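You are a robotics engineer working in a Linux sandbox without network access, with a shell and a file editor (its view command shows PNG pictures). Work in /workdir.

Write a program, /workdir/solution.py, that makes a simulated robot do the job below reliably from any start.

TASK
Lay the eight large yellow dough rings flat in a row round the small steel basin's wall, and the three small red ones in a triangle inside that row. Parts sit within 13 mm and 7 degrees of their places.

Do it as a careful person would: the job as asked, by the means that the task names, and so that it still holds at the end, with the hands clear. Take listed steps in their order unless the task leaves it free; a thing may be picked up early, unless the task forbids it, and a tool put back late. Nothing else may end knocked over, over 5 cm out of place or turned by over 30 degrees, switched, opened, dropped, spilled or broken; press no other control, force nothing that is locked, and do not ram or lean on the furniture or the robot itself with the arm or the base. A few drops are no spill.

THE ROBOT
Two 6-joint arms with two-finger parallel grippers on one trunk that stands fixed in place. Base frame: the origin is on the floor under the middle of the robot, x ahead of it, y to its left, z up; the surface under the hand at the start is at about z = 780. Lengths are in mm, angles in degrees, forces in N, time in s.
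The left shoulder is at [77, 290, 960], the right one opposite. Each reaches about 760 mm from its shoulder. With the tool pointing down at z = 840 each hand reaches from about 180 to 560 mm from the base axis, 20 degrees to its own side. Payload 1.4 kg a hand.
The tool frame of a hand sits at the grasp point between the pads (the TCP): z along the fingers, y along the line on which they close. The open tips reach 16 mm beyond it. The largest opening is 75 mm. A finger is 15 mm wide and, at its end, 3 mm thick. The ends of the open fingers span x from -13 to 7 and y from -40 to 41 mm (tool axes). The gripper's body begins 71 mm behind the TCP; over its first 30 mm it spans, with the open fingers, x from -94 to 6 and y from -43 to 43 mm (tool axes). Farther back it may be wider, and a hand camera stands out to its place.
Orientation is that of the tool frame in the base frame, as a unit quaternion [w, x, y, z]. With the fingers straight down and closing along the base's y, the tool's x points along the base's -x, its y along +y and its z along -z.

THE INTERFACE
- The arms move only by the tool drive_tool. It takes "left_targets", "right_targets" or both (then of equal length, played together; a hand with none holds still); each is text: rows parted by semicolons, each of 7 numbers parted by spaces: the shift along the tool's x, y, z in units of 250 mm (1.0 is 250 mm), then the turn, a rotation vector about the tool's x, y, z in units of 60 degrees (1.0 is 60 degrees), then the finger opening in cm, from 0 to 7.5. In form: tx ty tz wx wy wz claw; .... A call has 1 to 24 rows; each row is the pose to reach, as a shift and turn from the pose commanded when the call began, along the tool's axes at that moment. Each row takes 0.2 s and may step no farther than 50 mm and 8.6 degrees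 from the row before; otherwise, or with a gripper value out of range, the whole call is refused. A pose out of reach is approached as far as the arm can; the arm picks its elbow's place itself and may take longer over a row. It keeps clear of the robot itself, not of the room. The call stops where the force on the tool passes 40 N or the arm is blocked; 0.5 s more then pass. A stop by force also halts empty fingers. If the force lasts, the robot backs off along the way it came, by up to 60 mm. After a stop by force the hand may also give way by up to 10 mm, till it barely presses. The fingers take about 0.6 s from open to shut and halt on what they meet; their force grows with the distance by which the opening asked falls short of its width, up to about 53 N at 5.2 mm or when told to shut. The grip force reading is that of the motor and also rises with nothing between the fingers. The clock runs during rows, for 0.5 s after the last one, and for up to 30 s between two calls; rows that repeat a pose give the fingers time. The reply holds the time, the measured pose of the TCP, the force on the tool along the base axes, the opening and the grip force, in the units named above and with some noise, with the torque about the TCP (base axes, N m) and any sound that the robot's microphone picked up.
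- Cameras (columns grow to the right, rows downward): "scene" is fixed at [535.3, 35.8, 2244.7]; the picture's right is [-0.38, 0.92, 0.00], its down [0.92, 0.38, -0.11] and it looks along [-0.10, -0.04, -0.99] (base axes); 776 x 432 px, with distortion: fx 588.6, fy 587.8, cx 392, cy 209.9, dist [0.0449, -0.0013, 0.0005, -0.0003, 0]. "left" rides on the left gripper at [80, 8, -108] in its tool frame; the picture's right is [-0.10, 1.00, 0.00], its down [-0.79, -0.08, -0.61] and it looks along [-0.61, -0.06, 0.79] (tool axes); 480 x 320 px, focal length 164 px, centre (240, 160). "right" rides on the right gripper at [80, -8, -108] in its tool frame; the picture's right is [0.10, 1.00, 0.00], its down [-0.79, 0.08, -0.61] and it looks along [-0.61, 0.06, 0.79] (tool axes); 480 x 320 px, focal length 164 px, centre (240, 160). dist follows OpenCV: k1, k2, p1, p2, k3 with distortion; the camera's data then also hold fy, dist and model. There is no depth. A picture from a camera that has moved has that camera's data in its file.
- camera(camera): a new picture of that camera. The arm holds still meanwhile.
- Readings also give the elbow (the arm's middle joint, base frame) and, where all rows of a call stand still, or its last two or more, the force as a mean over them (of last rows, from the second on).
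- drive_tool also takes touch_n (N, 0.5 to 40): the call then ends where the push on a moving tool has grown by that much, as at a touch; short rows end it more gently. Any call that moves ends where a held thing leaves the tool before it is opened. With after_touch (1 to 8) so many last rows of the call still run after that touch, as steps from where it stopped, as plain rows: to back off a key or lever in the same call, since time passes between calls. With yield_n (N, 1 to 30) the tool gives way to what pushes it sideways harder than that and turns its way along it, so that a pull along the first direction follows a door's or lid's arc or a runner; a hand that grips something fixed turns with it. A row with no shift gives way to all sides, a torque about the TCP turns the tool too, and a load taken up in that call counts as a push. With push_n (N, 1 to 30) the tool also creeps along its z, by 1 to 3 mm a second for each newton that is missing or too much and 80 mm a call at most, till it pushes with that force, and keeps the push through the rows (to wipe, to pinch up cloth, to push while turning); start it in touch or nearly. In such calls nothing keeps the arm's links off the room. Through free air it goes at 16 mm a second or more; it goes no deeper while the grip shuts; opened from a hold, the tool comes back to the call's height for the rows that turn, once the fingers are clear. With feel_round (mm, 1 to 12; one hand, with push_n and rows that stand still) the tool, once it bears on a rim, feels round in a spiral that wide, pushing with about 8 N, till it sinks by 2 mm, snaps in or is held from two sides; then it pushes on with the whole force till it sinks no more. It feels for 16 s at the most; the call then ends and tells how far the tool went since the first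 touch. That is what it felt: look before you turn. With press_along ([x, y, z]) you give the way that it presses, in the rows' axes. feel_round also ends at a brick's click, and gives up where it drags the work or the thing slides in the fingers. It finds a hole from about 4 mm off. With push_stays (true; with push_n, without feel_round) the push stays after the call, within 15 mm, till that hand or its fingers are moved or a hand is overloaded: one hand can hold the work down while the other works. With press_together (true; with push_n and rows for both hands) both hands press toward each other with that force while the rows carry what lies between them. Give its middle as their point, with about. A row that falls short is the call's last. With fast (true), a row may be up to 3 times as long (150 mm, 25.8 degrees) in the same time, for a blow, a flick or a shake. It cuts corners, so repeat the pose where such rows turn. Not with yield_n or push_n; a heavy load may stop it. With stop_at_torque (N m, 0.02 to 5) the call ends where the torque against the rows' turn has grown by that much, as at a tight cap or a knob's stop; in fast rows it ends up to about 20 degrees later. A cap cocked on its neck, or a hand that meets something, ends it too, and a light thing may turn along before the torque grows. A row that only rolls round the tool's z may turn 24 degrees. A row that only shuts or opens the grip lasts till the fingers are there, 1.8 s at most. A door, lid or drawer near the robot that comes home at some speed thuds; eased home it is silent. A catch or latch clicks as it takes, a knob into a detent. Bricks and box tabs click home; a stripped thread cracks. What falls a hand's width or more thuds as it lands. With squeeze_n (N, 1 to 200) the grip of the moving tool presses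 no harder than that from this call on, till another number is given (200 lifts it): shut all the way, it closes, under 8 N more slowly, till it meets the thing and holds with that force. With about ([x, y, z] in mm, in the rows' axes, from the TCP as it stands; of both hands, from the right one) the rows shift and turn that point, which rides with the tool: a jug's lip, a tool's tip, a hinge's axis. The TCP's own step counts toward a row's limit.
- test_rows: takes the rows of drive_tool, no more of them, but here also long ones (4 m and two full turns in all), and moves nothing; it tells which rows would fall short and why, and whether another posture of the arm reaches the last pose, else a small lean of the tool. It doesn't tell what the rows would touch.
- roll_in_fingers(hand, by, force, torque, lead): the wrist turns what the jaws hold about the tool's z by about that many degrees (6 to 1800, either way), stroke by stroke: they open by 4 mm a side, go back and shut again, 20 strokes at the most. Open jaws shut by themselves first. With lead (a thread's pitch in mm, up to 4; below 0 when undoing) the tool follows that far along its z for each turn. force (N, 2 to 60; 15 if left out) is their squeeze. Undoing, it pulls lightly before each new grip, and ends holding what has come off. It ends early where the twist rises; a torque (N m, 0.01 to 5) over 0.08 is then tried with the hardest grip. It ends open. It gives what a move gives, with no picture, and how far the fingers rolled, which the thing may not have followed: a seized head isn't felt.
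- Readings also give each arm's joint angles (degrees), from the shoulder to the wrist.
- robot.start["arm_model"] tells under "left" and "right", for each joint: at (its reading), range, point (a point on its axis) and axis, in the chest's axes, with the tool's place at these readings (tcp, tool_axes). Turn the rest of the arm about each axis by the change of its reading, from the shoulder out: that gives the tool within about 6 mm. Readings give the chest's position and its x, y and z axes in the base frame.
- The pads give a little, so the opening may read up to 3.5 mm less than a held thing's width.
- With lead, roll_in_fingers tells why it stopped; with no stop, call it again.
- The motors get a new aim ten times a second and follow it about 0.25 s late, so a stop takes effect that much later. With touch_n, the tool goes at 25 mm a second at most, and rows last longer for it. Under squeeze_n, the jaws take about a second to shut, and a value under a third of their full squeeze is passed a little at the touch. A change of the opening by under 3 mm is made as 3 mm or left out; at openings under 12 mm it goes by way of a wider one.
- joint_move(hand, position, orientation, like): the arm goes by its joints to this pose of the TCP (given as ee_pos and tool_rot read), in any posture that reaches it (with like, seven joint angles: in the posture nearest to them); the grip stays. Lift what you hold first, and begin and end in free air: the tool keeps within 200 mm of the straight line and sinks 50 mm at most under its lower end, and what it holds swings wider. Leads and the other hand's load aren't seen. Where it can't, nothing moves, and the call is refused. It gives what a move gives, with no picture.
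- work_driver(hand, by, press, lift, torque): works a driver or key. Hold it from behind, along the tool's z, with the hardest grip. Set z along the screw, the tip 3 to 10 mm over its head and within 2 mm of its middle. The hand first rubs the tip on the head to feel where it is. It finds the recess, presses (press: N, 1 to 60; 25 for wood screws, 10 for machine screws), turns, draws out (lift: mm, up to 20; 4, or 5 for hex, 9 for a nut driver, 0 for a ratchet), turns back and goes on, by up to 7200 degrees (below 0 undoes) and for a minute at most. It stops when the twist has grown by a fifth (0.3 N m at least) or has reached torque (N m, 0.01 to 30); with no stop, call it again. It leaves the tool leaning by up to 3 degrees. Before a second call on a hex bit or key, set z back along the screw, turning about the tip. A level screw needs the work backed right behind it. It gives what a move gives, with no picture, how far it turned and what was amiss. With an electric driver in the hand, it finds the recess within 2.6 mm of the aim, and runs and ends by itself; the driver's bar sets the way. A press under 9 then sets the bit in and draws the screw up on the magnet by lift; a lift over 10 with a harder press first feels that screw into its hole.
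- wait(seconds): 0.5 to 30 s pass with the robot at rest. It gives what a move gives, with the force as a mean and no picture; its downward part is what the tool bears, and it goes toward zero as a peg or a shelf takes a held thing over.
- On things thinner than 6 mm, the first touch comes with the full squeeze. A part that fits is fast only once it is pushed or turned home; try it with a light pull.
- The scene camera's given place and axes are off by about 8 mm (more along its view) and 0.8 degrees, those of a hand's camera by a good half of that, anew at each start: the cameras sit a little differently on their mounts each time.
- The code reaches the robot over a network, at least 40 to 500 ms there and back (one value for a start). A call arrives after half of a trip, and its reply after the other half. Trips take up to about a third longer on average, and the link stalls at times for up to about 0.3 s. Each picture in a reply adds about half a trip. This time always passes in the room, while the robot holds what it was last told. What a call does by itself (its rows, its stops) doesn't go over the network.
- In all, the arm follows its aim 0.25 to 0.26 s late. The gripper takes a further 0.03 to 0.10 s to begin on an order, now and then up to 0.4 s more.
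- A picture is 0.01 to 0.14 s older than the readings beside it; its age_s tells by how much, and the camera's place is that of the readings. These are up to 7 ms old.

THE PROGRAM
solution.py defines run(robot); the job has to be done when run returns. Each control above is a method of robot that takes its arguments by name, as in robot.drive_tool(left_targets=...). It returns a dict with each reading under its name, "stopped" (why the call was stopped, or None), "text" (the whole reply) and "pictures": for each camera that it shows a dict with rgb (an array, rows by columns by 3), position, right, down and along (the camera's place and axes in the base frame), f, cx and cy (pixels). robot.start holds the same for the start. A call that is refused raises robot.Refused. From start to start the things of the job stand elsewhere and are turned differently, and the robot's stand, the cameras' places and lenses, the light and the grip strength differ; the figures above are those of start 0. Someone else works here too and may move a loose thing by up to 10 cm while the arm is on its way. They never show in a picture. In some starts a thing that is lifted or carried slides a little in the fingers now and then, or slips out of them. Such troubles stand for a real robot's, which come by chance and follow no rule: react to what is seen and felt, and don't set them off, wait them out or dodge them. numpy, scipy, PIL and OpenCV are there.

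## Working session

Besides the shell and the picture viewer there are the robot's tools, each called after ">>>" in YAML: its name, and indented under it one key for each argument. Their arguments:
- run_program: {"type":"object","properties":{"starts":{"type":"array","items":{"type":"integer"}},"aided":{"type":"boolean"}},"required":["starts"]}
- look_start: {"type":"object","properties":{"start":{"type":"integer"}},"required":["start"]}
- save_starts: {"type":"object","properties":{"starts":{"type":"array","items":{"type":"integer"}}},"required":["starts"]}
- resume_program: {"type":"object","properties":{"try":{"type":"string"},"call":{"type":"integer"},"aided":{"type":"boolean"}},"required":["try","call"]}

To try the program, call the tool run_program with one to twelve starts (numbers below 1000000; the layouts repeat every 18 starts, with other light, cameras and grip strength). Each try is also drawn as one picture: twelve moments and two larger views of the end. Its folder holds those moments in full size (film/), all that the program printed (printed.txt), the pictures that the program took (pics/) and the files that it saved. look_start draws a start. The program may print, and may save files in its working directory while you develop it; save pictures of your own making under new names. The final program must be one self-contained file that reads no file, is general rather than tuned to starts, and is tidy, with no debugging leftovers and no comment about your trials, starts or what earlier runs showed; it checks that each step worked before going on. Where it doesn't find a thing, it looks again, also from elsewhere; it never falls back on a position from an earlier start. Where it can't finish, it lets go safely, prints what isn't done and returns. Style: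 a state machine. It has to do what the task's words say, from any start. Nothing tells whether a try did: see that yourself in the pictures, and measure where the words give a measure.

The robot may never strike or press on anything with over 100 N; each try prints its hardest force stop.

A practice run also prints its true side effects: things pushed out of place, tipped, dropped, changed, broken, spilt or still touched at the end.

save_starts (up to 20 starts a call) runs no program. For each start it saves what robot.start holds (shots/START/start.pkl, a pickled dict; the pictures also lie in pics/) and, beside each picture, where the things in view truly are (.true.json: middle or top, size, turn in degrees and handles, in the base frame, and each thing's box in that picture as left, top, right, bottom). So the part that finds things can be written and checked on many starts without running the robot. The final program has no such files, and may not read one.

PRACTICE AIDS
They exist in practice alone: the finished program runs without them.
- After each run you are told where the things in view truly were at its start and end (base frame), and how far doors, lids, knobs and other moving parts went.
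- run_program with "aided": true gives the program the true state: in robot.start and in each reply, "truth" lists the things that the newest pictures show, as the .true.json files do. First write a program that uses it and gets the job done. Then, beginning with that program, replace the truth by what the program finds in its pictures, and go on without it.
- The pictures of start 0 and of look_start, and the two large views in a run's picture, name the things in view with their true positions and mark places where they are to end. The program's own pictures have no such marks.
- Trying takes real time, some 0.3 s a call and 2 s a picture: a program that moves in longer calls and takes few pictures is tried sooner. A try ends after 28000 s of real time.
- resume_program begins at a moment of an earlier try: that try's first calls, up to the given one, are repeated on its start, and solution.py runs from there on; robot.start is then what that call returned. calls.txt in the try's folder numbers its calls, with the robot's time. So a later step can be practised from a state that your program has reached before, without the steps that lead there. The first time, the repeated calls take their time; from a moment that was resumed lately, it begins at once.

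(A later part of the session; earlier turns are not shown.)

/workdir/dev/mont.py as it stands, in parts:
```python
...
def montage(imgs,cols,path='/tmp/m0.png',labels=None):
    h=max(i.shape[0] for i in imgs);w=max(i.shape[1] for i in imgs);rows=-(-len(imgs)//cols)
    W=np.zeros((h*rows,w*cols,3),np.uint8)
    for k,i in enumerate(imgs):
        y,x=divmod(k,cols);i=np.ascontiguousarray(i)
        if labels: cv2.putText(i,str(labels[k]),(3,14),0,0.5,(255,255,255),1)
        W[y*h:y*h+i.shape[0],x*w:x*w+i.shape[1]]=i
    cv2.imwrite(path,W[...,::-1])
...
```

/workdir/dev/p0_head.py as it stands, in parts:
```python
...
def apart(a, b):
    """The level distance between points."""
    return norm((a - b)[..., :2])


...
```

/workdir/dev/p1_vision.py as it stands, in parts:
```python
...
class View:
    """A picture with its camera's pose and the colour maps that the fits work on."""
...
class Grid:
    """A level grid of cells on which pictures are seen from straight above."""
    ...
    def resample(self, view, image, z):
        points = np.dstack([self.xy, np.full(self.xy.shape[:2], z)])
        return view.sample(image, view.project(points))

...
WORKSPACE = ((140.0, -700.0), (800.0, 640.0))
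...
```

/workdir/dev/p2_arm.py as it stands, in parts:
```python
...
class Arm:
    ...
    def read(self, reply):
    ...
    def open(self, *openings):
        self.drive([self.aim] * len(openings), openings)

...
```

```bash
cd /workdir/dev; cat p1_vision.py
```

```text
# ---------------------------------------------------------------------------- pictures

class View:
    """A picture with its camera's pose and the colour maps that the fits work on."""

    def __init__(self, picture):
        self.position = np.array(picture["position"], float)
        axes = np.array([picture["right"], picture["down"], picture["along"]], float).T
        self.axes = Rotation.from_matrix(axes).as_matrix()
        self.focal = np.array([picture["f"], picture.get("fy", picture["f"])])
        self.middle = np.array([picture["cx"], picture["cy"]]) - 0.5
        self.lens = np.array(picture.get("dist", np.zeros(5)), float)
        self.rgb = cv2.GaussianBlur(picture["rgb"].astype(np.float32), (0, 0), 0.7)
        r, g, b = self.rgb.transpose(2, 0, 1)
        self.yellowness = (g - b) / (g + 25)
        self.redness = (r - g) / (r + g + 25)
        cloth = (self.yellowness > 0.27) & (abs(self.redness) < 0.09) & (g > 60)
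        self.cloth = float(np.median(self.yellowness[cloth])) if cloth.sum() > 2000 else 0.41
        not_red = np.clip((0.26 - self.redness) / 0.08, 0, 1)
        self.maps = {                         # each runs from 0 off the thing to 1 on it
            "yellow": np.clip((self.yellowness - self.cloth - 0.03) / 0.16, 0, 1) * not_red,
            "red": np.clip((self.redness - 0.26) / 0.2, 0, 1),
            "steel": np.clip((self.cloth - 0.06 - self.yellowness) / (self.cloth - 0.12), 0, 1),
        }

    def project(self, points):
        local = (points - self.position) @ self.axes
        u = local[..., :2] / np.maximum(local[..., 2:], 1.0)
        if self.lens.any():
            k1, k2, p1, p2, k3 = self.lens
            x, y = u[..., 0], u[..., 1]
            r2 = x * x + y * y
            k = 1 + r2 * (k1 + r2 * (k2 + r2 * k3))
            u = np.stack([x * k + 2 * p1 * x * y + p2 * (r2 + 2 * x * x),
                          y * k + 2 * p2 * x * y + p1 * (r2 + 2 * y * y)], -1)
        return u * self.focal + self.middle

    def pixels_per_mm(self, point):
        return self.focal[0] / max((point - self.position) @ self.axes[:, 2], 20.0)

    def sample(self, image, pixels):
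        """Values of an image at pixels; NaN outside the picture and where it is hidden."""
        return ndimage.map_coordinates(image, [pixels[..., 1], pixels[..., 0]], order=1, cval=np.nan)

    def hide(self, points, margin=2):
        """Leave the convex hull of these points out of all fits."""
        mask = np.zeros(self.rgb.shape[:2], np.uint8)
        pixels = np.clip(self.project(points), -5000, 5000)
        cv2.fillConvexPoly(mask, cv2.convexHull(np.int32(np.round(pixels))), 1)
        mask = cv2.dilate(mask, np.ones((2 * margin + 1,) * 2, np.uint8)) > 0
        for image in self.maps.values():
            image[mask] = np.nan


class Grid:
    """A level grid of cells on which pictures are seen from straight above."""
    CELL = 2.0

    def __init__(self, low, high):
        self.low = np.array(low[:2], float)
        x, y = (np.arange(a, b, self.CELL) for a, b in zip(low[:2], high[:2]))
        self.xy = np.stack(np.meshgrid(x, y, indexing="ij"), -1)

    def resample(self, view, image, z):
        points = np.dstack([self.xy, np.full(self.xy.shape[:2], z)])
        return view.sample(image, view.project(points))

    def band_mean(self, values, inner, outer):
        """Round each cell: the mean of the seen values in an annulus, and the share seen."""
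        n = int(outer / self.CELL) + 1
        r = self.CELL * np.hypot(*np.mgrid[-n:n + 1, -n:n + 1])
        kernel = ((r >= inner) & (r <= outer)).astype(np.float32)
        total, seen = (cv2.filter2D(a.astype(np.float32), -1, kernel / kernel.sum(),
                                    borderType=cv2.BORDER_CONSTANT)
                       for a in (np.nan_to_num(values), np.isfinite(values)))
        return total / np.maximum(seen, 0.05), seen

    def peaks(self, score, least, spacing):
        """The places of the local maxima, best first."""
        size = 2 * int(spacing / self.CELL) + 1
        top = (score >= ndimage.maximum_filter(score, size)) & (score > least)
        return self.xy[top][np.argsort(-score[top])]

    def look_up(self, values, points):
        cell = np.round((points[..., :2] - self.low) / self.CELL).astype(int)
        cell = np.clip(cell, 0, np.array(values.shape) - 1)
        return values[cell[..., 0], cell[..., 1]]


WORKSPACE = ((140.0, -700.0), (800.0, 640.0))


def outline(eye, centre, normal, radius, tube, count):
    """Points on a torus's outer, then inner outline, with their outward and lengthwise directions."""
    out = spokes(normal, count)
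    strand, along = centre + radius * out, np.cross(normal, out)
    side = unit(np.cross(strand - eye, along)) * np.sign((eye - centre) @ normal)
    return (np.vstack([strand + tube * side, strand - tube * side]),
            np.vstack([side, -side]), np.vstack([along, along]), strand)


def trace_edges(view, kind, centre, normal, reach):
    """Search up to reach pixels across a modelled outline for the edge in the picture.

    Returns the outline's points, the edge's offsets from them (pixels, outward), how a
    shift of each point changes its offset, which edges were found and which were in view.
    """
    shape = (RIM_RADIUS, RIM_TUBE, 120) if kind == "steel" else (RADIUS[kind], TUBE, 40)
    points, outward, along, strand = outline(view.position, centre, normal, *shape)
    rays = unit(points - view.position)
    if kind == "steel":
        visible = np.arange(len(points)) < len(strand)
    else:
        visible = norm(np.cross(rays[:, None], strand - view.position)).min(1) > TUBE - 0.4
    visible &= (points - view.position) @ view.axes[:, 2] > 25
    pixels = view.project(points)
    slopes = np.stack([(view.project(points + 0.1 * e) - pixels) / 0.1 for e in np.eye(3)], -1)
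    tangent = unit(np.einsum("nij,nj->ni", slopes, along))
    across = np.column_stack([tangent[:, 1], -tangent[:, 0]])
    across *= np.sign(np.einsum("ni,nij,nj->n", across, slopes, outward))[:, None]

    steps = np.arange(-reach - 1.5, reach + 1.6, 0.5)
    profile = view.sample(view.maps[kind], pixels[:, None] + steps[:, None] * across[:, None])
    visible &= np.isfinite(profile[:, abs(steps) < 1.6]).all(1)
    fall = np.nan_to_num(profile[:, :-4] - profile[:, 4:])
    steps = steps[2:-2]
    best = np.argmax((fall * (1 - 0.3 * (steps / reach) ** 2))[:, 1:-1], 1) + 1
    a, b, c = (fall[np.arange(len(fall)), best + i] for i in (-1, 0, 1))
    found = visible & (b > 0.25)
    offsets = steps[best] + np.clip(0.25 * (a - c) / np.minimum(a - 2 * b + c, -1e-3), -0.75, 0.75)
    return points, offsets, np.einsum("ni,nij->nj", across, slopes), found, visible


def fit_outline(kind, sightings, normal, spread, tilt_spread, capture=4.0):
    """Fit one normal, and a centre for each (view, centre) sighting, to the edges seen.

    spread (mm; along x, y, z) and tilt_spread tell how well the guess is known, capture
    how far off its outline may be.  Returns the centres, the normal, and for each
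    sighting the share of the visible outline that fits and the share that is visible.
    """
    views = [view for view, _ in sightings]
    guess = np.array([centre for _, centre in sightings], float)
    centres, first_normal, count = guess.copy(), normal, len(views)
    swell = np.zeros(count)                   # blur makes an outline seem wider, in pixels
    stiffness = np.r_[np.tile(np.r_[1 / np.asarray(spread, float), 2.0], count),
                      np.full(3, 1 / np.radians(tilt_spread))] ** 2
    for part in (1.0, 0.8, 0.6, 0.4, 0.3, 0.3, 0.3):
        error = np.r_[np.column_stack([guess - centres, -swell]).ravel(), np.cross(normal, first_normal)]
        matrix, pull = np.diag(stiffness), stiffness * error
        quality, seen = [], []
        for i, view in enumerate(views):
            scale = view.pixels_per_mm(centres[i])
            reach = max(1.5, np.ceil(2 * part * capture * scale) / 2)
            points, offsets, slopes, found, visible = trace_edges(view, kind, centres[i], normal, reach)
            misfit = offsets - swell[i]
            rows = np.zeros((len(points), len(pull)))
            rows[:, 4 * i:4 * i + 3], rows[:, 4 * i + 3] = slopes, 1.0
            rows[:, -3:] = np.cross(points - centres[i], slopes)
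            weights = found / (1 + (misfit / (0.35 * reach)) ** 2)
            matrix += rows.T @ (rows * weights[:, None])
            pull += rows.T @ (misfit * weights)
            fits = found * np.exp(-(misfit / (0.6 + 0.4 * scale)) ** 2)
            quality.append(fits.sum() / max(visible.sum(), 1))
            seen.append(visible.mean() * (2 if kind == "steel" else 1))
        step = np.linalg.solve(matrix, pull)
        centres += step[:-3].reshape(count, 4)[:, :3]
        swell += step[3:-3:4]
        normal = turn(step[-3:]) @ normal
    return centres, normal, quality, seen


def leanings(normal):
    """A normal and others that lean from it by up to 45 degrees."""
    leant = [np.cos(a) * normal + np.sin(a) * spokes(normal, n)
             for a, n in ((np.radians(15), 6), (np.radians(30), 10), (np.radians(45), 14))]
    return np.vstack([normal, *leant])


def likely_poses(view, kind, centre, normal, search):
    """Coarse search round a guess: the best few (centre, normal) with unlike normals."""
    steps = np.linspace(-search, search, 2 * int(search / 2.5) + 1)
    axes = spokes(normal, 4)[:2]
    shifts = np.stack(np.meshgrid(steps, steps), -1).reshape(-1, 2) @ axes
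    moved = (view.project(centre + shifts) - view.project(centre))[:, None]
    poses = []
    for leant in leanings(normal):
        flanks, _, _, strand = outline(view.position, centre, leant, RADIUS[kind], TUBE + 4, 20)
        values = view.sample(view.maps[kind], view.project(np.vstack([strand, flanks])) + moved)
        on, outside, inside = np.split(values, 3, axis=1)
        contrast = on - 0.4 * outside - 0.6 * inside
        score = np.nansum(contrast, 1) / np.maximum(np.isfinite(contrast).sum(1), 11)
        poses.append((score.max(), centre + shifts[np.argmax(score)], leant))
    poses.sort(key=lambda pose: -pose[0])
    chosen = []
    for score, place, leant in poses:
        if score > max(0.2, 0.7 * poses[0][0]) and all(angle_between(leant, n) > 25 for _, n in chosen):
            chosen.append((place, leant))
    return chosen[:3]


def locate_ring(view, guess, search, spread, tilt_spread=40.0):
    """The ring near a guess, fitted to this view and to the guess's earlier sightings, or None."""
    best, best_score = None, 0.0
    for centre, normal in likely_poses(view, guess.kind, guess.centre, guess.normal, search):
        sightings = [(view, centre)] + guess.sightings
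        centres, normal, quality, seen = fit_outline(guess.kind, sightings, normal, spread, tilt_spread)
        score = np.mean(quality) - 0.002 * angle_between(normal, guess.normal)
        if quality[0] > 0.5 and seen[0] > 0.35 and score > best_score:
            fitted = [(v, c) for (v, _), c in zip(sightings, centres)]
            best, best_score = Ring(guess.kind, centres[0], normal, quality[0], fitted), score
    return best


def find_rings(view, grid, resting, spread, tilt_spread):
    """All rings on a part of the table; resting(kind, point) tells how one would lie there."""
    rings = []
    for kind, radius in RADIUS.items():
        values = grid.resample(view, view.maps[kind], TABLE_Z + 12)
        on, seen = grid.band_mean(values, radius - 4, radius + 4)
        hole, _ = grid.band_mean(values, 0, radius - 8)
        seeds = list(grid.peaks((on - hole) * (seen > 0.4), 0.25, 12))
        labels, count = ndimage.label(values > 0.5)
        for label in range(1, count + 1):
            cells = grid.xy[labels == label]
            if 0.3 < len(cells) * grid.CELL ** 2 / (4 * np.pi * radius * TUBE) < 1.8:
                seeds.append(cells.mean(0))
        found = []
        for seed in seeds:
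            guess = resting(kind, seed)
            if all(apart(guess.centre, ring.centre) > 10 for ring in found):
                ring = locate_ring(view, guess, 7.5, spread, tilt_spread)
                if ring:
                    found.append(ring)
        for ring in sorted(found, key=lambda ring: -ring.quality):
            if all(other.kind != kind or apart(ring.centre, other.centre) > 8 for other in rings):
                rings.append(ring)
    return rings


def locate_basin(view, guess, capture, spread):
    """The middle of the basin's rim near a guess, or None."""
    centres, _, quality, seen = fit_outline("steel", [(view, guess)], UP, spread, 0.7, capture)
    return centres[0] if quality[0] > 0.45 and seen[0] > 0.3 else None


def find_basin(view, grid, spread):
    values = grid.resample(view, view.maps["steel"], RIM_Z)
    edge = RIM_RADIUS + RIM_TUBE
    wall, seen = grid.band_mean(values, edge - 9, edge - 2)
    around, _ = grid.band_mean(values, edge + 2, edge + 9)
    for seed in grid.peaks((wall - around) * (seen > 0.4), 0.35, 40)[:3]:
        centre = locate_basin(view, at_height(seed, RIM_Z), 8.0, spread)
        if centre is not None:
            return centre
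    return None



def find_fingertip(view, bare, point):
    """The direction to the fingertip near a point, or None; bare shows what is behind it."""
    left, top = np.round(view.project(point)).astype(int) - (20, 16)
    window = np.s_[top:top + 38, left:left + 41]
    front, back = (v.rgb[window][..., :2].mean(-1) for v in (view, bare))
    contrast = back - np.percentile(front[-8:], 15)
    cover = np.clip(((back - front) / np.maximum(contrast, 10) - 0.15) / 0.7, 0, 1)
    labels, _ = ndimage.label(cover > 0.5)
    if not labels[-1].any():
        return None
    cover *= ndimage.binary_dilation(labels == np.bincount(labels[-1])[1:].argmax() + 1, iterations=3)
    width = cover.sum(1)
    row = int(np.argmax(width >= 1.8))        # half the width of the blunt end, whatever the blur
    if not 3 <= row < 30:
        return None
    column = np.average(np.arange(41), weights=cover[row - 1:row + 2].sum(0))
    if contrast[row - 3:row + 5, max(int(column) - 4, 0):int(column) + 6].min() < 25:
        return None
    pixel = (left + column, top + row - (width[row] - 1.8) / (width[row] - width[row - 1]))
    return unit(view.axes @ np.r_[(pixel - view.middle) / view.focal, 1])
```

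```bash
cd /workdir/dev; cat p2_arm.py
```

```text
# ---------------------------------------------------------------------------- the arms

JOINTS = [0, 1, 3, 4, 5, 6]                   # of the seven readings; the third is a dummy
ELBOW, ROLL = 2, 5
TRAVEL_Z = 842.0                              # fingertips and rings pass over the basin from here up


class Stopped(Exception):
    """The robot ended a move early."""


def posture(azimuth, pitch, yaw, roll):
    """The tool's axes for the angles of the arm's plane and of the wrist."""
    return about(2, azimuth) @ about(1, pitch) @ about(0, yaw) @ about(2, roll) @ DOWNWARD


def wrist_angles(azimuth, rotation):
    """The inverse of posture: pitch, yaw and roll."""
    m = about(2, -azimuth) @ rotation @ DOWNWARD
    return np.degrees([np.arctan2(m[..., 0, 2], m[..., 2, 2]), -np.arcsin(np.clip(m[..., 1, 2], -1, 1)),
                       np.arctan2(m[..., 1, 0], m[..., 1, 1])])


def phasor(degrees):
    return np.exp(1j * np.radians(degrees))


class Kinematics:
    """An arm that swings about the vertical, pitches thrice, yaws and rolls.

    Points in the arm's plane are complex numbers: height + 1j * distance from the base.
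    """

    def __init__(self, start, side):
        model = start["arm_model"][side]
        chest, origin = np.array(start["chest axes"]), np.array(start["chest position"])
        points = np.array(model["point"])[JOINTS] @ chest + origin
        axes = np.array(model["axis"])[JOINTS] @ chest
        tool = Rotation.from_matrix((np.array(model["tool_axes"]) @ chest).T).as_matrix()
        wrist = points[5] + axes[5] * ((points[4] - points[5]) @ axes[5])
        outward = unit(np.cross(axes[1], UP))
        self.base = at_height(points[0], 0.0)
        self.wrist = (wrist - np.array(model["tcp"]) @ chest - origin) @ tool
        chain = (np.vstack([points[1:4], wrist]) - self.base) @ (UP + 1j * outward)
        upper, fore, link = np.diff(chain)
        pitch, yaw, roll = wrist_angles(bearing(outward), tool)
        self.shoulder, self.upper, self.fore = chain[0], abs(upper), abs(fore)
        self.link = link / phasor(pitch)
        # The angles of the plane, the links and the wrist are gearing @ joints + zero.
        self.gearing = np.diag(np.sign([axes[0] @ UP, 1, 1, 1, axes[4] @ outward, axes[5] @ UP]))
        self.gearing[[2, 3, 3], [1, 1, 2]] = 1
        angles = np.r_[bearing(outward), np.angle([upper, fore], deg=True), pitch, yaw, roll]
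        self.zero = angles - self.gearing @ np.array(model["at"])[JOINTS]
        self.limits = np.array(model["range"])[JOINTS].T
        self.limits[0, ELBOW] = self.zero[1] - self.zero[2] + 7       # just short of straight

    def forward(self, joints):
        azimuth, upper, fore, pitch, yaw, roll = (joints @ self.gearing.T + self.zero).T
        rotation = posture(azimuth, pitch, yaw, roll)
        wrist = self.shoulder + self.upper * phasor(upper) + self.fore * phasor(fore) + self.link * phasor(pitch)
        place = self.base + heading(azimuth) * wrist.imag[..., None] + UP * wrist.real[..., None]
        return place - rotation @ self.wrist, rotation

    def inverse(self, position, rotation):
        """The joints for tool poses; out of reach, the elbow comes out straight."""
        wrist = position + rotation @ self.wrist - self.base
        azimuth = bearing(wrist)
        pitch, yaw, roll = wrist_angles(azimuth, rotation)
        span = wrist[..., 2] + 1j * norm(wrist[..., :2]) - self.shoulder - self.link * phasor(pitch)
        cosine = (abs(span) ** 2 - self.upper ** 2 - self.fore ** 2) / (2 * self.upper * self.fore)
        bend = np.degrees(np.arccos(np.clip(cosine, -1, 1)))
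        upper = np.angle(span / (self.upper + self.fore * phasor(bend)), deg=True)
        return self.joints_for(np.stack([azimuth, upper, upper + bend, pitch, yaw, roll], -1))

    def joints_for(self, angles):
        return (angles - self.zero) @ np.linalg.inv(self.gearing).T

    def margins(self, joints):
        return np.minimum(joints - self.limits[0], self.limits[1] - joints)

    def between(self, first, last):
        """Joints that ease the tool from one pose to another, straight in height and radius."""
        (start, end), turns = self.forward(np.array([first, last]))
        angle = max(np.degrees(norm(turn_vector(turns[0].T @ turns[1]))), abs(last - first)[[0, ROLL]].max())
        count = int(np.ceil(max(norm(end - start) / 26, angle / 5))) + 1
        part = 0.5 - 0.5 * np.cos(np.pi * np.arange(1, count + 1) / count)
        plain = first + np.outer(part, last - first)
        ends = np.array([(bearing(p - self.base), apart(p, self.base), p[2]) for p in (start, end)])
        azimuth, radius, height = (ends[0] + np.outer(part, ends[1] - ends[0])).T
        places = self.base + heading(azimuth) * radius[:, None] + np.outer(height, UP)
        exact = self.inverse(places, self.forward(plain)[1])
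        return np.where((self.margins(exact) > 0).all(1)[:, None], exact, plain)


class Arm:
    """An arm with its hand and camera, corrected for joint friction and for crooked readings."""
    FRICTION = np.array([0.28, 1.4, 0.8, 1.1, 0.85, 0.75])    # by how much a moving joint trails
    SPREAD = np.array([2.5, 2.5, 2.5, 2.5, 2.5, 3.0, 25.0, 25.0, 4.0])    # of offsets and shift

    def __init__(self, robot, side):
        self.robot, self.side = robot, side
        self.kinematics = Kinematics(robot.start, side)
        self.read(robot.start)
        self.aim = self.joints.copy()         # the joints of the commanded pose
        self.opening = self.width
        self.lag = np.array([-self.FRICTION, self.FRICTION])      # going down, going up
        self.offsets, self.shift = np.zeros(6), np.zeros(3)       # from the readings to the table
        self.landmarks = []                   # (joints, point in the camera's frame, on the table)
        view = View(robot.start["pictures"][side])
        position, rotation = self.pose()
        self.mount = self.given_mount = (view.position - position) @ rotation
        self.mount_axes = rotation.T @ view.axes
        self.parked = False

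    # Poses

    def read(self, reply):
        rotation = Rotation.from_quat(np.roll(reply[self.side + "_tool_rot"], -1)).as_matrix()
        self.joints = self.kinematics.inverse(np.array(reply[self.side + "_ee_pos"]), rotation)
        self.width = reply[self.side + "_gripper_width"]
        self.squeeze = reply[self.side + "_gripper_force"]
        if reply["stopped"]:
            self.aim = self.joints.copy()
            raise Stopped(reply["stopped"])

    def pose(self):
        position, rotation = self.kinematics.forward(self.joints + self.offsets)
        return position + self.shift, rotation

    def solve(self, position, rotation):
        return self.kinematics.inverse(position - self.shift, rotation) - self.offsets

    def strain(self, position, rotation):
        """A cost for poses near the end of the arm's reach; infinite for those beyond it."""
        margins = self.kinematics.margins(self.solve(position, rotation))
        cost = excess([10, 10, 24, 10, 10, 10] - margins, np.array([5, 5, 12, 5, 5, 8])).sum(-1)
        return np.where((margins > [4, 4, 9, 3, 4, 4]).all(-1), cost, np.inf)

    def tucked(self, azimuth):
        """Joints with the hand drawn in high above the table."""
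        return self.kinematics.joints_for(np.array([azimuth, 8.0, 84.0, 0.0, 0.0, 0.0]))

    def azimuth(self, joints):
        return (self.kinematics.gearing @ joints + self.kinematics.zero)[0]

    # Moves

    def drive(self, aims, openings):
        for i in range(0, len(aims), 24):
            origin, frame = self.kinematics.forward(self.aim)
            positions, rotations = self.kinematics.forward(np.array(aims[i:i + 24]))
            rows = np.column_stack([(positions - origin) @ frame / 250,
                                    np.degrees(turn_vector(frame.T @ rotations)) / 60,
                                    np.array(openings[i:i + 24]) / 10])
            text = "; ".join(" ".join(f"{value:.6f}" for value in row) for row in rows)
            reply = self.robot.drive_tool(**{self.side + "_targets": text})
            self.aim, self.opening = aims[i:i + 24][-1], openings[i:i + 24][-1]
            self.read(reply)

    def follow(self, goals, learn=False):
        """Move through the goals (joints), leading each joint by as much as it trails."""
        path = [self.joints]
        for goal in goals:
            path.extend(self.kinematics.between(path[-1], goal))
        aims, reached, way = [self.aim], self.joints, np.zeros(6, int)
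        for joints in path[1:]:
            moving = abs(joints - reached) > 0.08
            new_way = np.where(moving, np.sign(joints - reached), way).astype(int)
            lag = np.where(new_way > 0, self.lag[1], self.lag[0])
            if (new_way != way).any() and not way.all():      # take up the slack before setting off
                aims.append(np.where(new_way != way, reached + lag, aims[-1]))
            aims.append(np.where(moving, joints + lag, aims[-1]))
            reached, way = np.where(moving, joints, reached), new_way
        rows = []
        for first, last in zip(aims, aims[1:]):
            (start, end), turns = self.kinematics.forward(np.array([first, last]))
            angle = np.degrees(norm(turn_vector(turns[0].T @ turns[1])))
            count = int(max(norm(end - start) / 46, angle / 8)) + 1
            rows.extend(np.linspace(first, last, count + 1)[1:])
        rows += [rows[-1]] * 2
        self.drive(rows, [self.opening] * len(rows))
        if learn:
            missed = np.clip(reached - self.joints, -0.7, 0.7)
            self.lag += 0.45 * missed * np.array([way < 0, way > 0])

    def travel(self, position, rotation):
        """Go to a pose at travelling height, from another such pose or from the parking place."""
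        goal = self.solve(position, rotation)
        goals = [self.tucked(self.azimuth(goal)), goal] if self.parked else [goal]
        self.parked = False
        self.follow(np.clip(goals, *self.kinematics.limits))

    def step(self, position, rotation, tolerance=np.inf, touching=False):
        """Make a short move, mending it while it is off by over tolerance; returns what it is off by."""
        goal = np.clip(self.solve(position, rotation), *self.kinematics.limits)
        for _ in range(3):
            self.follow([goal], learn=not touching)
            error = self.pose()[0] - position
            if norm(error) < tolerance:
                break
        return error

    def rise(self, along_tool=0.0):
        """Draw back along the fingers by so much, then go straight up to travelling height."""
        position, rotation = self.pose()
        back = position - along_tool * rotation[:, 2]
        top = at_height(back, max(back[2], TRAVEL_Z + FINGER[0, 0] * -rotation[2, 2]))
        goals = [self.solve(p, rotation) for p in ([back, top] if along_tool else [top])]
        self.follow(np.clip(goals, *self.kinematics.limits))

    def park(self):
        """Swing out of the scene camera's view; the move by joints also sets the commanded pose anew."""
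        if self.parked:
            return
        self.follow([self.tucked(self.azimuth(self.joints))])
        goal = self.tucked(75.0 * np.sign(self.kinematics.base[1]))
        position, rotation = self.kinematics.forward(goal)
        reply = self.robot.joint_move(hand=self.side, position=position.tolist(),
                                      orientation=np.roll(Rotation.from_matrix(rotation).as_quat(), 1).tolist(),
                                      like=np.insert(goal, 2, 0.0).tolist())
        self.aim = goal
        self.read(reply)
        self.parked = True

    # The fingers

    def open(self, *openings):
        self.drive([self.aim] * len(openings), openings)

    def pinch(self, widest):
        """Close by small steps, each from a wider opening, till the fingers press lightly."""
        for opening in np.arange(widest, 9.2, -0.35):
            self.open(opening + 4, opening)
            if self.squeeze > 1.6:
                return True
        return False

    # The camera

    def look(self):
        """A picture, posed in the table's frame, with the hand itself masked."""
        view = View(self.robot.camera(camera=self.side)["pictures"][self.side])
        rotation = view.axes @ self.mount_axes.T
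        self.joints = self.kinematics.inverse(view.position - rotation @ self.given_mount, rotation)
        position, rotation = self.pose()
        view.position, view.axes = position + rotation @ self.mount, rotation @ self.mount_axes
        parts = [corners((BODY[0], (-62, 62), (-110, -58)))]
        for side in (-1, 1):
            parts += [finger(self.width, side)[:6], finger(self.width, side)[5:]]
        for part in parts:
            view.hide(position + part.reshape(-1, 3) @ rotation.T)
        return view

    def mount_error(self, wide, narrow):
        """From two pictures with the fingers wide and nearly shut: how far off the camera is, or None."""
        position, rotation = self.pose()
        matrix, pull = np.eye(3) / 400, np.zeros(3)
        sights = []
        for side in (-1, 1):
            tip = position + rotation @ ((FINGERTIP + (0, 37.5, 0)) * (1, side, 1))
            ray = find_fingertip(wide, narrow, tip)
            if ray is None:
                return None
            across = np.eye(3) - np.outer(ray, ray)
            matrix, pull = matrix + across, pull + across @ (tip - wide.position)
            sights.append((across, tip - wide.position))
        error = np.linalg.solve(matrix, pull)
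        misfit = max(norm(across @ (error - offset)) for across, offset in sights)
        return error @ rotation if misfit < 1.0 and norm(error) < 15 else None

    def note(self, view, seen, place):
        """Remember that what the view shows at seen lies at place on the table."""
        self.landmarks.append((self.joints, (seen - view.position) @ view.axes, place.copy()))

    def anchor(self, view, seen, place):
        """Shift the arm's frame, till the next refit, so that seen comes to lie at place."""
        self.shift = self.shift + place - seen
        view.position = view.position + place - seen

    def refit(self):
        """Fit the joints' offsets and the shift to all landmarks."""
        if not self.landmarks:
            return
        joints, seen, places = map(np.array, zip(*self.landmarks))
        rays, distances = unit(seen), norm(seen)[:, None]

        def misfits(x):
            position, rotation = self.kinematics.forward(joints + x[:6])
            in_tool = np.einsum("ni,nij->nj", places - position - x[6:], rotation)
            error = (in_tool - self.mount) @ self.mount_axes - seen
            along = np.sum(error * rays, 1)[:, None] * rays
            return np.r_[((error - along) / 2.5 + along / (1 + 0.015 * distances)).ravel(), x / self.SPREAD]

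        fit = least_squares(misfits, np.r_[self.offsets, self.shift], loss="soft_l1", x_scale=self.SPREAD)
        self.offsets, self.shift = fit.x[:6], fit.x[6:]
```

```bash
cd /workdir/dev; cat p3_plan.py; cat t_table.py; cat mont.py
```

```text
# ---------------------------------------------------------------------------- the table

class Table:
    """What a scene picture shows: the basin, the boards, the rings and any other things."""

    def __init__(self, view, basin):
        self.basin = basin                    # the middle of its rim
        grid = self.grid = Grid(*WORKSPACE)
        yellowness, redness = (np.nan_to_num(grid.resample(view, image, BOARD_Z))
                               for image in (view.yellowness, view.redness))
        cloth = (yellowness > view.cloth - 0.17) & (abs(redness) < 0.1)
        in_basin = apart(grid.xy, basin[:2]) < RIM_RADIUS + 10
        wood = (redness > 0.1) & (redness < 0.36) & (yellowness < view.cloth) & ~in_basin
        wood = ndimage.binary_opening(wood, np.ones((5, 5)))
        labels, count = ndimage.label(wood)
        boards = np.zeros(wood.shape, np.uint8)
        for label in range(1, count + 1):
            cells = np.argwhere(labels == label)[:, ::-1].astype(np.int32)
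            box = cv2.minAreaRect(cells)
            if min(box[1]) * grid.CELL > 60 and len(cells) > 0.55 * box[1][0] * box[1][1]:
                cv2.fillConvexPoly(boards, np.int32(np.round(16 * cv2.boxPoints(box))), 1, shift=4)
        outside, inside = (ndimage.distance_transform_edt(mask) for mask in (boards == 0, boards == 1))
        self.off_board = ndimage.gaussian_filter((outside - inside) * grid.CELL, 1.5)
        self.bare_board = ndimage.distance_transform_edt(wood & (boards == 1)) * grid.CELL
        top = np.zeros(wood.shape, np.uint8)
        cells = np.argwhere(ndimage.binary_opening(cloth, np.ones((7, 7))))[:, ::-1].astype(np.int32)
        cv2.fillConvexPoly(top, cv2.convexHull(cells), 1)
        others = (top == 1) & ~cloth & ~in_basin & (self.off_board > 8) & (redness < 0.3)
        self.others = ndimage.binary_dilation(ndimage.binary_opening(others, np.ones((17, 17))), iterations=10)
        self.rings = find_rings(view, grid, self.resting, (30, 30, 1.5), 6.0)
        for ring in self.rings:
            guess = self.resting(ring.kind, ring.centre)
            ring.centre, ring.normal, ring.sightings = guess.centre, guess.normal, []

    def holds(self, point):
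        """Whether a point lies over the basin."""
        return apart(point, self.basin) < RIM_RADIUS

    def resting(self, kind, point):
        """A ring as it would lie at a point: flat, or leaning on a board's edge."""
        point = at_height(point, TABLE_Z + TUBE)
        beyond = self.grid.look_up(self.off_board, point)
        if self.holds(point):
            return Ring(kind, at_height(point, FLOOR_Z + TUBE))
        if beyond < 0:
            return Ring(kind, at_height(point, BOARD_Z + TUBE))
        if beyond > RADIUS[kind] + 2:
            return Ring(kind, point)
        around = spokes(UP, 12)
        away = unit(self.grid.look_up(self.off_board, point + 8 * around) @ around)
        lean = np.arctan2(BOARD_Z - TABLE_Z, RADIUS[kind] + beyond)
        return Ring(kind, point + UP * RADIUS[kind] * np.sin(lean), UP * np.cos(lean) + away * np.sin(lean))

    def height(self, points):
        """Of the floor, board or cloth under points."""
        outside = np.where(self.grid.look_up(self.off_board, points) < 3, BOARD_Z, TABLE_Z)
        return np.where(self.holds(points), FLOOR_Z, outside)

    def wall_distance(self, points):
        """From points to the basin's wall, taken in a section through its middle."""
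        foot, top = np.array([FLOOR_RADIUS + RIM_TUBE, FLOOR_Z]), np.array([RIM_RADIUS, RIM_Z])
        offset = np.stack([apart(points, self.basin), points[..., 2]], -1) - foot
        part = np.clip(offset @ (top - foot) / np.sum((top - foot) ** 2), 0, 1)
        return norm(offset - part[..., None] * (top - foot)) - RIM_TUBE

    def places(self, kind):
        """Where the rings of a kind belong, the farthest from the robot first."""
        angles = 360 * np.arange(COUNT[kind]) / COUNT[kind]
        places = at_height(self.basin, FLOOR_Z + TUBE) + PATTERN[kind] * heading(angles)
        return places[np.argsort(-apart(places, np.array([0.0, 150.0, 0.0])))]

    def is_placed(self, ring):
        return not ring.faulty and apart(self.places(ring.kind), ring.centre).min() < 8

    def gaps(self, kind, points, but=None):
        """For a ring at each point: its gap to the basin's wall (first) and to each other ring."""
        outer = RADIUS[kind] + TUBE
        wall = np.where(self.holds(points), FLOOR_RADIUS - outer - apart(points, self.basin), 50.0)
        return np.array([wall] + [apart(points, ring.centre) - outer - ring.radius - TUBE
                                  for ring in self.rings if ring is not but])

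    def roomiest(self, kind, place, but=None):
        """The point near a place that leaves a ring room all round, and its least gap."""
        steps = np.arange(-6, 6.1, 0.5)
        shifts = corners((steps, steps, [0]))
        shifts = shifts[norm(shifts) <= 6]
        gaps = self.gaps(kind, place + shifts, but)
        best = np.argmin(excess(4 - gaps, 1).sum(0) + excess(norm(shifts), 2.5))
        return place + shifts[best], gaps[:, best].min()

    def spare_spots(self, kind, but=None):
        """Points on the bare boards and in the basin where a ring can be laid aside."""
        cells = self.grid.xy[::12, ::12][self.bare_board[::12, ::12] > RADIUS[kind] + 12]
        spots = [at_height(cell, BOARD_Z + TUBE) for cell in cells]
        spots += [at_height(self.basin, FLOOR_Z + TUBE) + shift
                  for shift in np.vstack([np.zeros(3), 30 * spokes(UP, 6), 60 * spokes(UP, 12)])]
        return [spot for spot in spots if self.gaps(kind, spot, but).min() > 8]


# ---------------------------------------------------------------------------- planning

APPROACH_OPENING, PINCH_OPENING, RELEASE_OPENING = 23.0, 11.0, 17.0
WRIST_ANGLES = corners((np.arange(-42, 19, 6), np.arange(-30, 31, 10), np.arange(-110, 111, 10)))
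SIDES = np.repeat([-1, 1], len(WRIST_ANGLES))
POSTURES = np.tile(posture(0.0, *WRIST_ANGLES.T), (2, 1, 1))


@dataclass
class Grips:
    """Ways for a hand to pinch a ring's wall; each field has one entry for each way."""
    rotation: np.ndarray
    position: np.ndarray
    side: np.ndarray                          # -1 or 1: the finger that is outside the ring
    normal: np.ndarray                        # the ring's normal in the tool frame
    cost: np.ndarray

    def __getitem__(self, index):
        return Grips(*(values[index] for values in vars(self).values()))

    def best(self, count):
        order = np.argsort(self.cost)[:count]
        return self[order[np.isfinite(self.cost[order])]]


def find_grips(arm, table, ring, picking, but):
    """The ways to take a ring where it lies, or to lay one there; but is the ring that moves."""
    rotation = about(2, bearing(ring.centre - arm.kinematics.base)) @ POSTURES
    closing, normal = rotation[:, :, 1], ring.normal @ rotation
    outward = SIDES[:, None] * unit(closing - np.outer(normal[:, 1], ring.normal))
    pinch = ring.centre + ring.radius * outward

    # The fingers go as far past the middle of the strand as the surface under it lets them.
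    ends = np.array([(x - PINCH_X, y, 0) for x in FINGER[0, 1:3] for y in (-8.5, 8.5)]) @ rotation.swapaxes(1, 2)
    opened = pinch[:, None] + 1.5 * ends
    surface = np.maximum(table.height(pinch[:, None] + ends), table.height(opened))
    if ring.tilt < 10:
        surface = np.maximum(surface - 12 * (ring.centre[2] > BOARD_Z), ring.centre[2] - TUBE)
    room = ((pinch[:, None] + ends)[..., 2] - surface).min(1) / -rotation[:, 2, 2]
    depth = np.minimum(room, 5.0)
    position = pinch - np.einsum("nij,nj->ni", rotation, np.outer(FINGER[0, 0] - depth, UP) + (PINCH_X, 0, 0))

    slant = abs(np.degrees(np.arcsin(np.clip(normal[:, :2], -1, 1))))
    cost = excess(angle_between(-rotation[:, :, 2], UP), 30)
    if picking:
        to_camera = unit(arm.mount - FINGERTIP)
        cost += excess(slant[:, 0], 30) + excess(slant[:, 1], 20) + excess(4 - depth, 1.5)
        cost += excess(angle_between(normal, to_camera) - 45, 12)
        cost[(depth < 1.8) | (slant.max(1) > 36)] = np.inf
    else:
        cost += excess(-depth, 3)
    above = position + (TRAVEL_Z + 5 - pinch[:, 2:]) * UP
    cost += np.maximum(arm.strain(position, rotation), arm.strain(above, rotation))
    grips = Grips(rotation, position, SIDES, normal, cost).best(1600)

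    opening = APPROACH_OPENING if picking else RELEASE_OPENING
    hand = np.vstack([np.stack([finger(opening, -1), finger(opening, 1)], 1).reshape(-1, 3),
                      corners(BODY), corners(CAMERA), corners(WRIST)])
    points = grips.position[:, None] + hand @ grips.rotation.swapaxes(1, 2)
    tips, upper = points[:, hand[:, 2] > -12], points[:, hand[:, 2] < -12]
    clear = (upper[..., 2] - table.height(upper)).min(1) - 10
    if apart(ring.centre, table.basin) < RIM_RADIUS + 150:
        clear = np.minimum(clear, table.wall_distance(points).min(1))
    for other in table.rings:
        if other is not but and apart(other.centre, ring.centre) < 90:
            clear = np.minimum(clear, other.distance(tips).min(1))
    over_others = table.grid.look_up(table.others, points).sum(1)
    grips.cost += np.where(clear > 0.5, excess(8 - clear, 3), np.inf) + np.sqrt(4 * over_others)
    return grips.best(400)


def pair_up(picks, drops):
    """The cheapest pick for any of the drops, and that cost; a ring keeps its slant in the fingers."""
    if not len(picks.cost) or not len(drops.cost):
        return None, np.inf
    slant = np.degrees(np.arccos(np.clip(picks.normal @ drops.normal.T, -1, 1)))
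    cost = picks.cost[:, None] + drops.cost + excess(slant, 10)
    cost[(picks.side[:, None] != drops.side) | (slant > 40)] = np.inf
    best = np.argmin(cost.min(1))
    return picks[best], cost[best].min()


def viewpoint(arm, point, roll):
    """A pose from which the hand camera sees a point just beyond the fingers, or None."""
    pitch, yaw, turned = corners((np.arange(-40, 11, 5), [-15, 0, 15], roll + np.arange(-60, 61, 20))).T
    rotation = posture(bearing(point - arm.kinematics.base), pitch, yaw, turned)
    sight = arm.mount + 270 * arm.mount_axes @ unit(np.array([0, -0.27, 1]))
    position = point - rotation @ sight
    slant = angle_between(rotation @ (arm.mount - sight), UP)
    cost = arm.strain(position, rotation) + excess(slant, 25) + excess(abs(turned - roll), 25) + excess(abs(yaw), 15)
    cost[(position[:, 2] < TRAVEL_Z + 25) | (apart(position, arm.kinematics.base) < 200)] = np.inf
    best = np.argmin(cost)
    return (position[best], rotation[best]) if np.isfinite(cost[best]) else None
from mont import *
import json,time
exec(''.join(open(f).read() for f in ('p0_head.py','p1_vision.py','p2_arm.py','p3_plan.py')))
np.set_printoptions(precision=1,suppress=True,linewidth=170)
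ims=[]
for s in range(18):
    st=pickle.load(open(f'/workdir/shots/{s}/start.pkl','rb'));T=json.load(open(f'/workdir/shots/{s}/pics/000_scene.true.json'))['things']
    t0=time.time();v=View(st['pictures']['scene']);b=find_basin(v,Grid(*WORKSPACE),(30,30,1.5));t=Table(v,b);dt=time.time()-t0
    TR=[x for x in T if 'dough ring' in x['name']];A=np.array([r.centre for r in t.rings]);B=np.array([x['centre'] for x in TR])
    d=norm(A[:,None,:2]-B[None,:,:2]);j=d.argmin(1);ok=d.min(1)<40
    X=np.c_[A[ok,:2],np.ones(ok.sum())];M=np.linalg.lstsq(X,B[j[ok],:2],rcond=None)[0];res=X@M-B[j[ok],:2]
    print(s,'%.1fs'%dt,len(t.rings),len(TR),(~ok).sum(),'res %.1f'%norm(res).max(),' '.join('%s%d/%d'%(r.kind[0],r.tilt,TR[k]['tilt']) for r,k,o in zip(t.rings,j,ok) if o and (r.tilt or TR[k]['tilt'])))
    im=np.nan_to_num(np.dstack([t.grid.resample(v,v.rgb[...,c],792) for c in range(3)])).astype(np.uint8)
    for m,c in ((t.off_board<0,(0,255,255)),(t.others,(255,0,255))):
        m=m.astype(np.uint8);im[m>cv2.erode(m,np.ones((4,4)))]=c
    for p in t.spare_spots('yellow'): cv2.circle(im,tuple(np.int32((p[:2]-t.grid.low)/2)[::-1]),2,(255,255,255),-1)
    ims.append(cv2.resize(im,None,fx=.75,fy=.75,interpolation=cv2.INTER_AREA))
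montage(ims,3,labels=range(18))
import sys,pickle,numpy as np,cv2
def montage(imgs,cols,path='/tmp/m0.png',labels=None):
    h=max(i.shape[0] for i in imgs);w=max(i.shape[1] for i in imgs);rows=-(-len(imgs)//cols)
    W=np.zeros((h*rows,w*cols,3),np.uint8)
    for k,i in enumerate(imgs):
        y,x=divmod(k,cols);i=np.ascontiguousarray(i)
        if labels: cv2.putText(i,str(labels[k]),(3,14),0,0.5,(255,255,255),1)
        W[y*h:y*h+i.shape[0],x*w:x*w+i.shape[1]]=i
    cv2.imwrite(path,W[...,::-1])
def crop(im,x0,y0,x1,y1,s): return cv2.resize(im[y0:y1,x0:x1],None,fx=s,fy=s,interpolation=cv2.INTER_CUBIC)
```

```bash
cd /workdir/dev; export OMP_NUM_THREADS=1; cat > t_board.py <<'E'
from mont import *
import json,time
exec(''.join(open(f).read() for f in ('p0_head.py','p1_vision.py','p2_arm.py','p3_plan.py')))
np.set_printoptions(precision=2,suppress=True,linewidth=170)
ims=[]
for s in (0,5,10,11,16,3):
    st=pickle.load(open(f'/workdir/shots/{s}/start.pkl','rb'));T=json.load(open(f'/workdir/shots/{s}/pics/000_scene.true.json'))['things']
    v=View(st['pictures']['scene']);g=Grid(*WORKSPACE)
    im=np.nan_to_num(np.dstack([g.resample(v,v.rgb[...,c],792) for c in range(3)])).astype(np.uint8)
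    y,r=(np.nan_to_num(g.resample(v,i,792)) for i in (v.yellowness,v.redness))
    ims+= [im, np.dstack([np.clip(r*600,0,255)]*3).astype(np.uint8), np.dstack([np.clip((y-v.cloth)*600+128,0,255)]*3).astype(np.uint8)]
    print(s,v.cloth,[(x['name'],np.round(x.get('size',0))) for x in T if 'ring' not in x['name']] if s==0 else '')
montage([cv2.resize(i,None,fx=.7,fy=.7,interpolation=cv2.INTER_AREA) for i in ims],3)
E
python t_board.py
```

```text
0 0.4028536081314087 [('small steel basin', array([243., 243.,  38.])), ('wide pastry board', array([345., 165.,  12.])), ('narrow pastry board', array([240.,  90.,  12.]))]
5 0.4123597741127014 
10 0.4009665846824646 
11 0.38183197379112244 
16 0.4101450741291046 
3 0.40183424949645996 
```

View /tmp/m0.png

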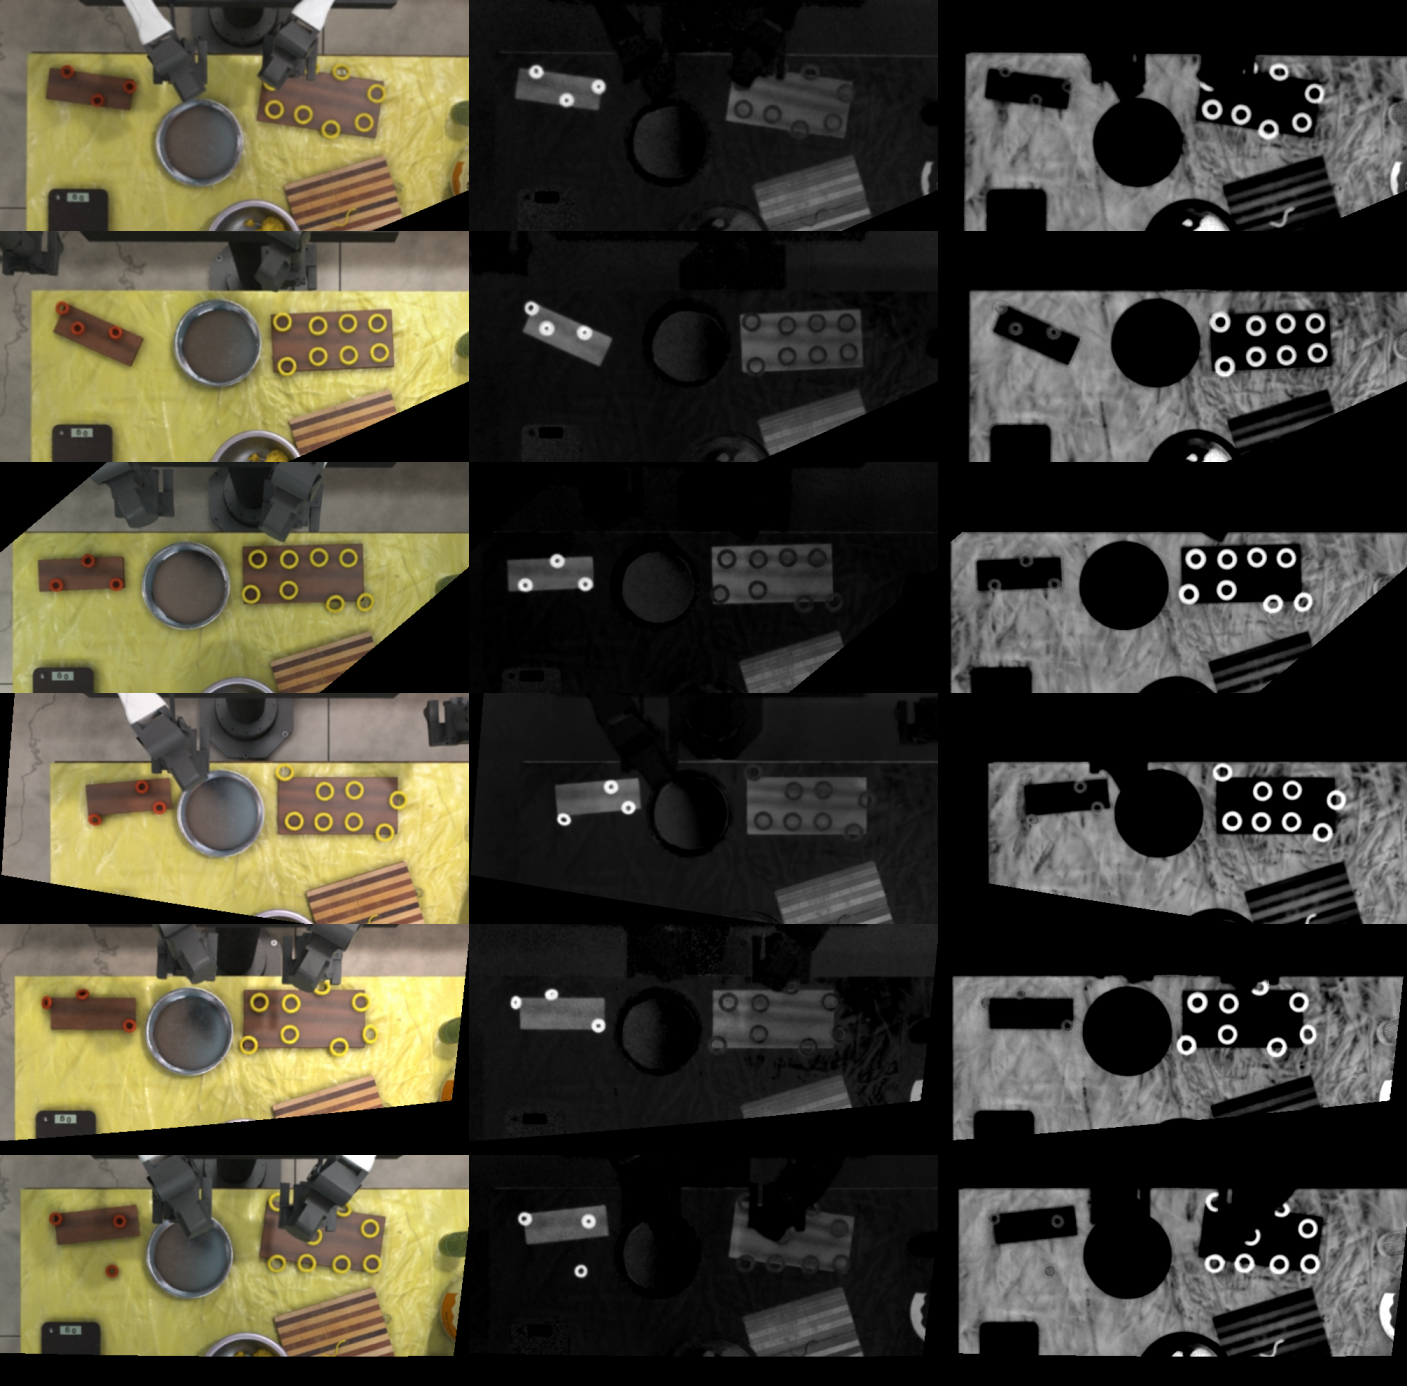

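```bash
cd /workdir/dev; export OMP_NUM_THREADS=1; cat > /tmp/a.py <<'E'
from mont import *
import json,time
exec(''.join(open(f).read() for f in ('p0_head.py','p1_vision.py','p2_arm.py','p3_plan.py')))
np.set_printoptions(precision=2,suppress=True,linewidth=170)
for s in range(18):
    st=pickle.load(open(f'/workdir/shots/{s}/start.pkl','rb'));T=json.load(open(f'/workdir/shots/{s}/pics/000_scene.true.json'))['things']
    v=View(st['pictures']['scene']);g=Grid(*WORKSPACE)
    y,r=(np.nan_to_num(g.resample(v,i,792)) for i in (v.yellowness,v.redness))
    cloth = (y > v.cloth - 0.1) & (abs(r) < 0.1)
    out=[s,'cloth %.2f'%v.cloth,np.percentile(r[cloth],[5,50,95])]
    for x in T:
        if 'pastry' in x['name']:
            c=np.array(x.get('centre',x.get('top')))
            m=(apart(g.xy,c[:2])<(60 if 'wide' in x['name'] else 30))&(y<v.cloth-0.08)
            out+=[np.percentile(r[m],[10,50,90]),np.percentile(y[m],[10,50,90])] if m.any() else []
    m=(g.xy[...,0]<200)&(g.xy[...,1]<-400)
    out+=['floor',np.percentile(r[m],[50,95])]
    print(*out)
E
cp /tmp/a.py t_tmp.py; python t_tmp.py
```

```text
0 cloth 0.40 [0.02 0.03 0.06] [0.08 0.1  0.12] [0.05 0.07 0.09] [0.12 0.14 0.36] [0.12 0.14 0.25] floor [0.03 0.03]
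1 cloth 0.41 [0.01 0.04 0.06] [0.17 0.19 0.4 ] [0.17 0.19 0.31] [0.12 0.13 0.15] [0.1  0.12 0.2 ] floor [0.05 0.05]
2 cloth 0.40 [0.01 0.04 0.06] [0.17 0.18 0.2 ] [0.15 0.17 0.2 ] [0.1  0.12 0.14] [0.08 0.11 0.19] floor [0.04 0.05]
3 cloth 0.40 [0.01 0.02 0.04] [-0.01  0.07  0.1 ] [-0.    0.07  0.1 ] [0.13 0.14 0.16] [0.14 0.15 0.17] floor [0.01 0.02]
4 cloth 0.42 [0.04 0.05 0.08] [0.17 0.18 0.2 ] [0.16 0.17 0.19] [0.11 0.13 0.16] [0.09 0.11 0.17] floor [0.06 0.06]
5 cloth 0.41 [0.01 0.02 0.05] [0.15 0.16 0.28] [0.16 0.18 0.25] [0.08 0.1  0.12] [0.08 0.11 0.2 ] floor [0.   0.03]
6 cloth 0.37 [0.02 0.03 0.06] [0.01 0.03 0.13] [-0.05  0.    0.1 ] [0.16 0.17 0.18] [0.11 0.13 0.15] floor [0.04 0.04]
7 cloth 0.43 [0.04 0.05 0.07] [0.12 0.14 0.16] [0.11 0.13 0.16] [0.16 0.17 0.19] [0.16 0.18 0.21] floor [0.05 0.06]
8 cloth 0.40 [0.02 0.03 0.05] [0.1  0.12 0.14] [0.07 0.09 0.11] [0.12 0.17 0.38] [0.1  0.13 0.25] floor [0.   0.03]
9 cloth 0.42 [0.03 0.04 0.07] [0.15 0.16 0.18] [0.15 0.17 0.19] [0.11 0.13 0.16] [0.12 0.14 0.21] floor [0.04 0.05]
10 cloth 0.40 [-0.    0.01  0.04] [0.08 0.1  0.12] [0.08 0.1  0.13] [0.11 0.13 0.14] [0.12 0.14 0.15] floor [0. 0.]
11 cloth 0.38 [0.03 0.03 0.06] [0.13 0.16 0.18] [0.1  0.14 0.15] [0.09 0.1  0.12] [0.04 0.06 0.15] floor [0.04 0.04]
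12 cloth 0.43 [0.04 0.05 0.07] [0.17 0.18 0.2 ] [0.17 0.19 0.21] [0.1  0.11 0.14] [0.11 0.13 0.21] floor [0.06 0.06]
13 cloth 0.39 [0.03 0.04 0.06] [0.01 0.11 0.13] [-0.02  0.07  0.1 ] [0.16 0.18 0.3 ] [0.13 0.15 0.23] floor [0.   0.04]
14 cloth 0.39 [0.   0.02 0.05] [0.1  0.12 0.13] [0.06 0.08 0.14] [0.11 0.12 0.14] [0.09 0.1  0.12] floor [0.   0.02]
15 cloth 0.45 [0.03 0.05 0.07] [0.12 0.14 0.16] [0.14 0.16 0.23] [0.17 0.18 0.2 ] [0.2  0.21 0.23] floor [0.06 0.07]
16 cloth 0.41 [0.   0.03 0.05] [0.09 0.1  0.12] [0.06 0.08 0.1 ] [0.14 0.16 0.18] [0.15 0.17 0.19] floor [0.03 0.04]
17 cloth 0.40 [-0.01 -0.    0.05] [0.1  0.11 0.13] [0.1  0.13 0.15] [-0.03  0.06  0.1 ] [-0.01  0.06  0.11] floor [-0.02  0.03]
```

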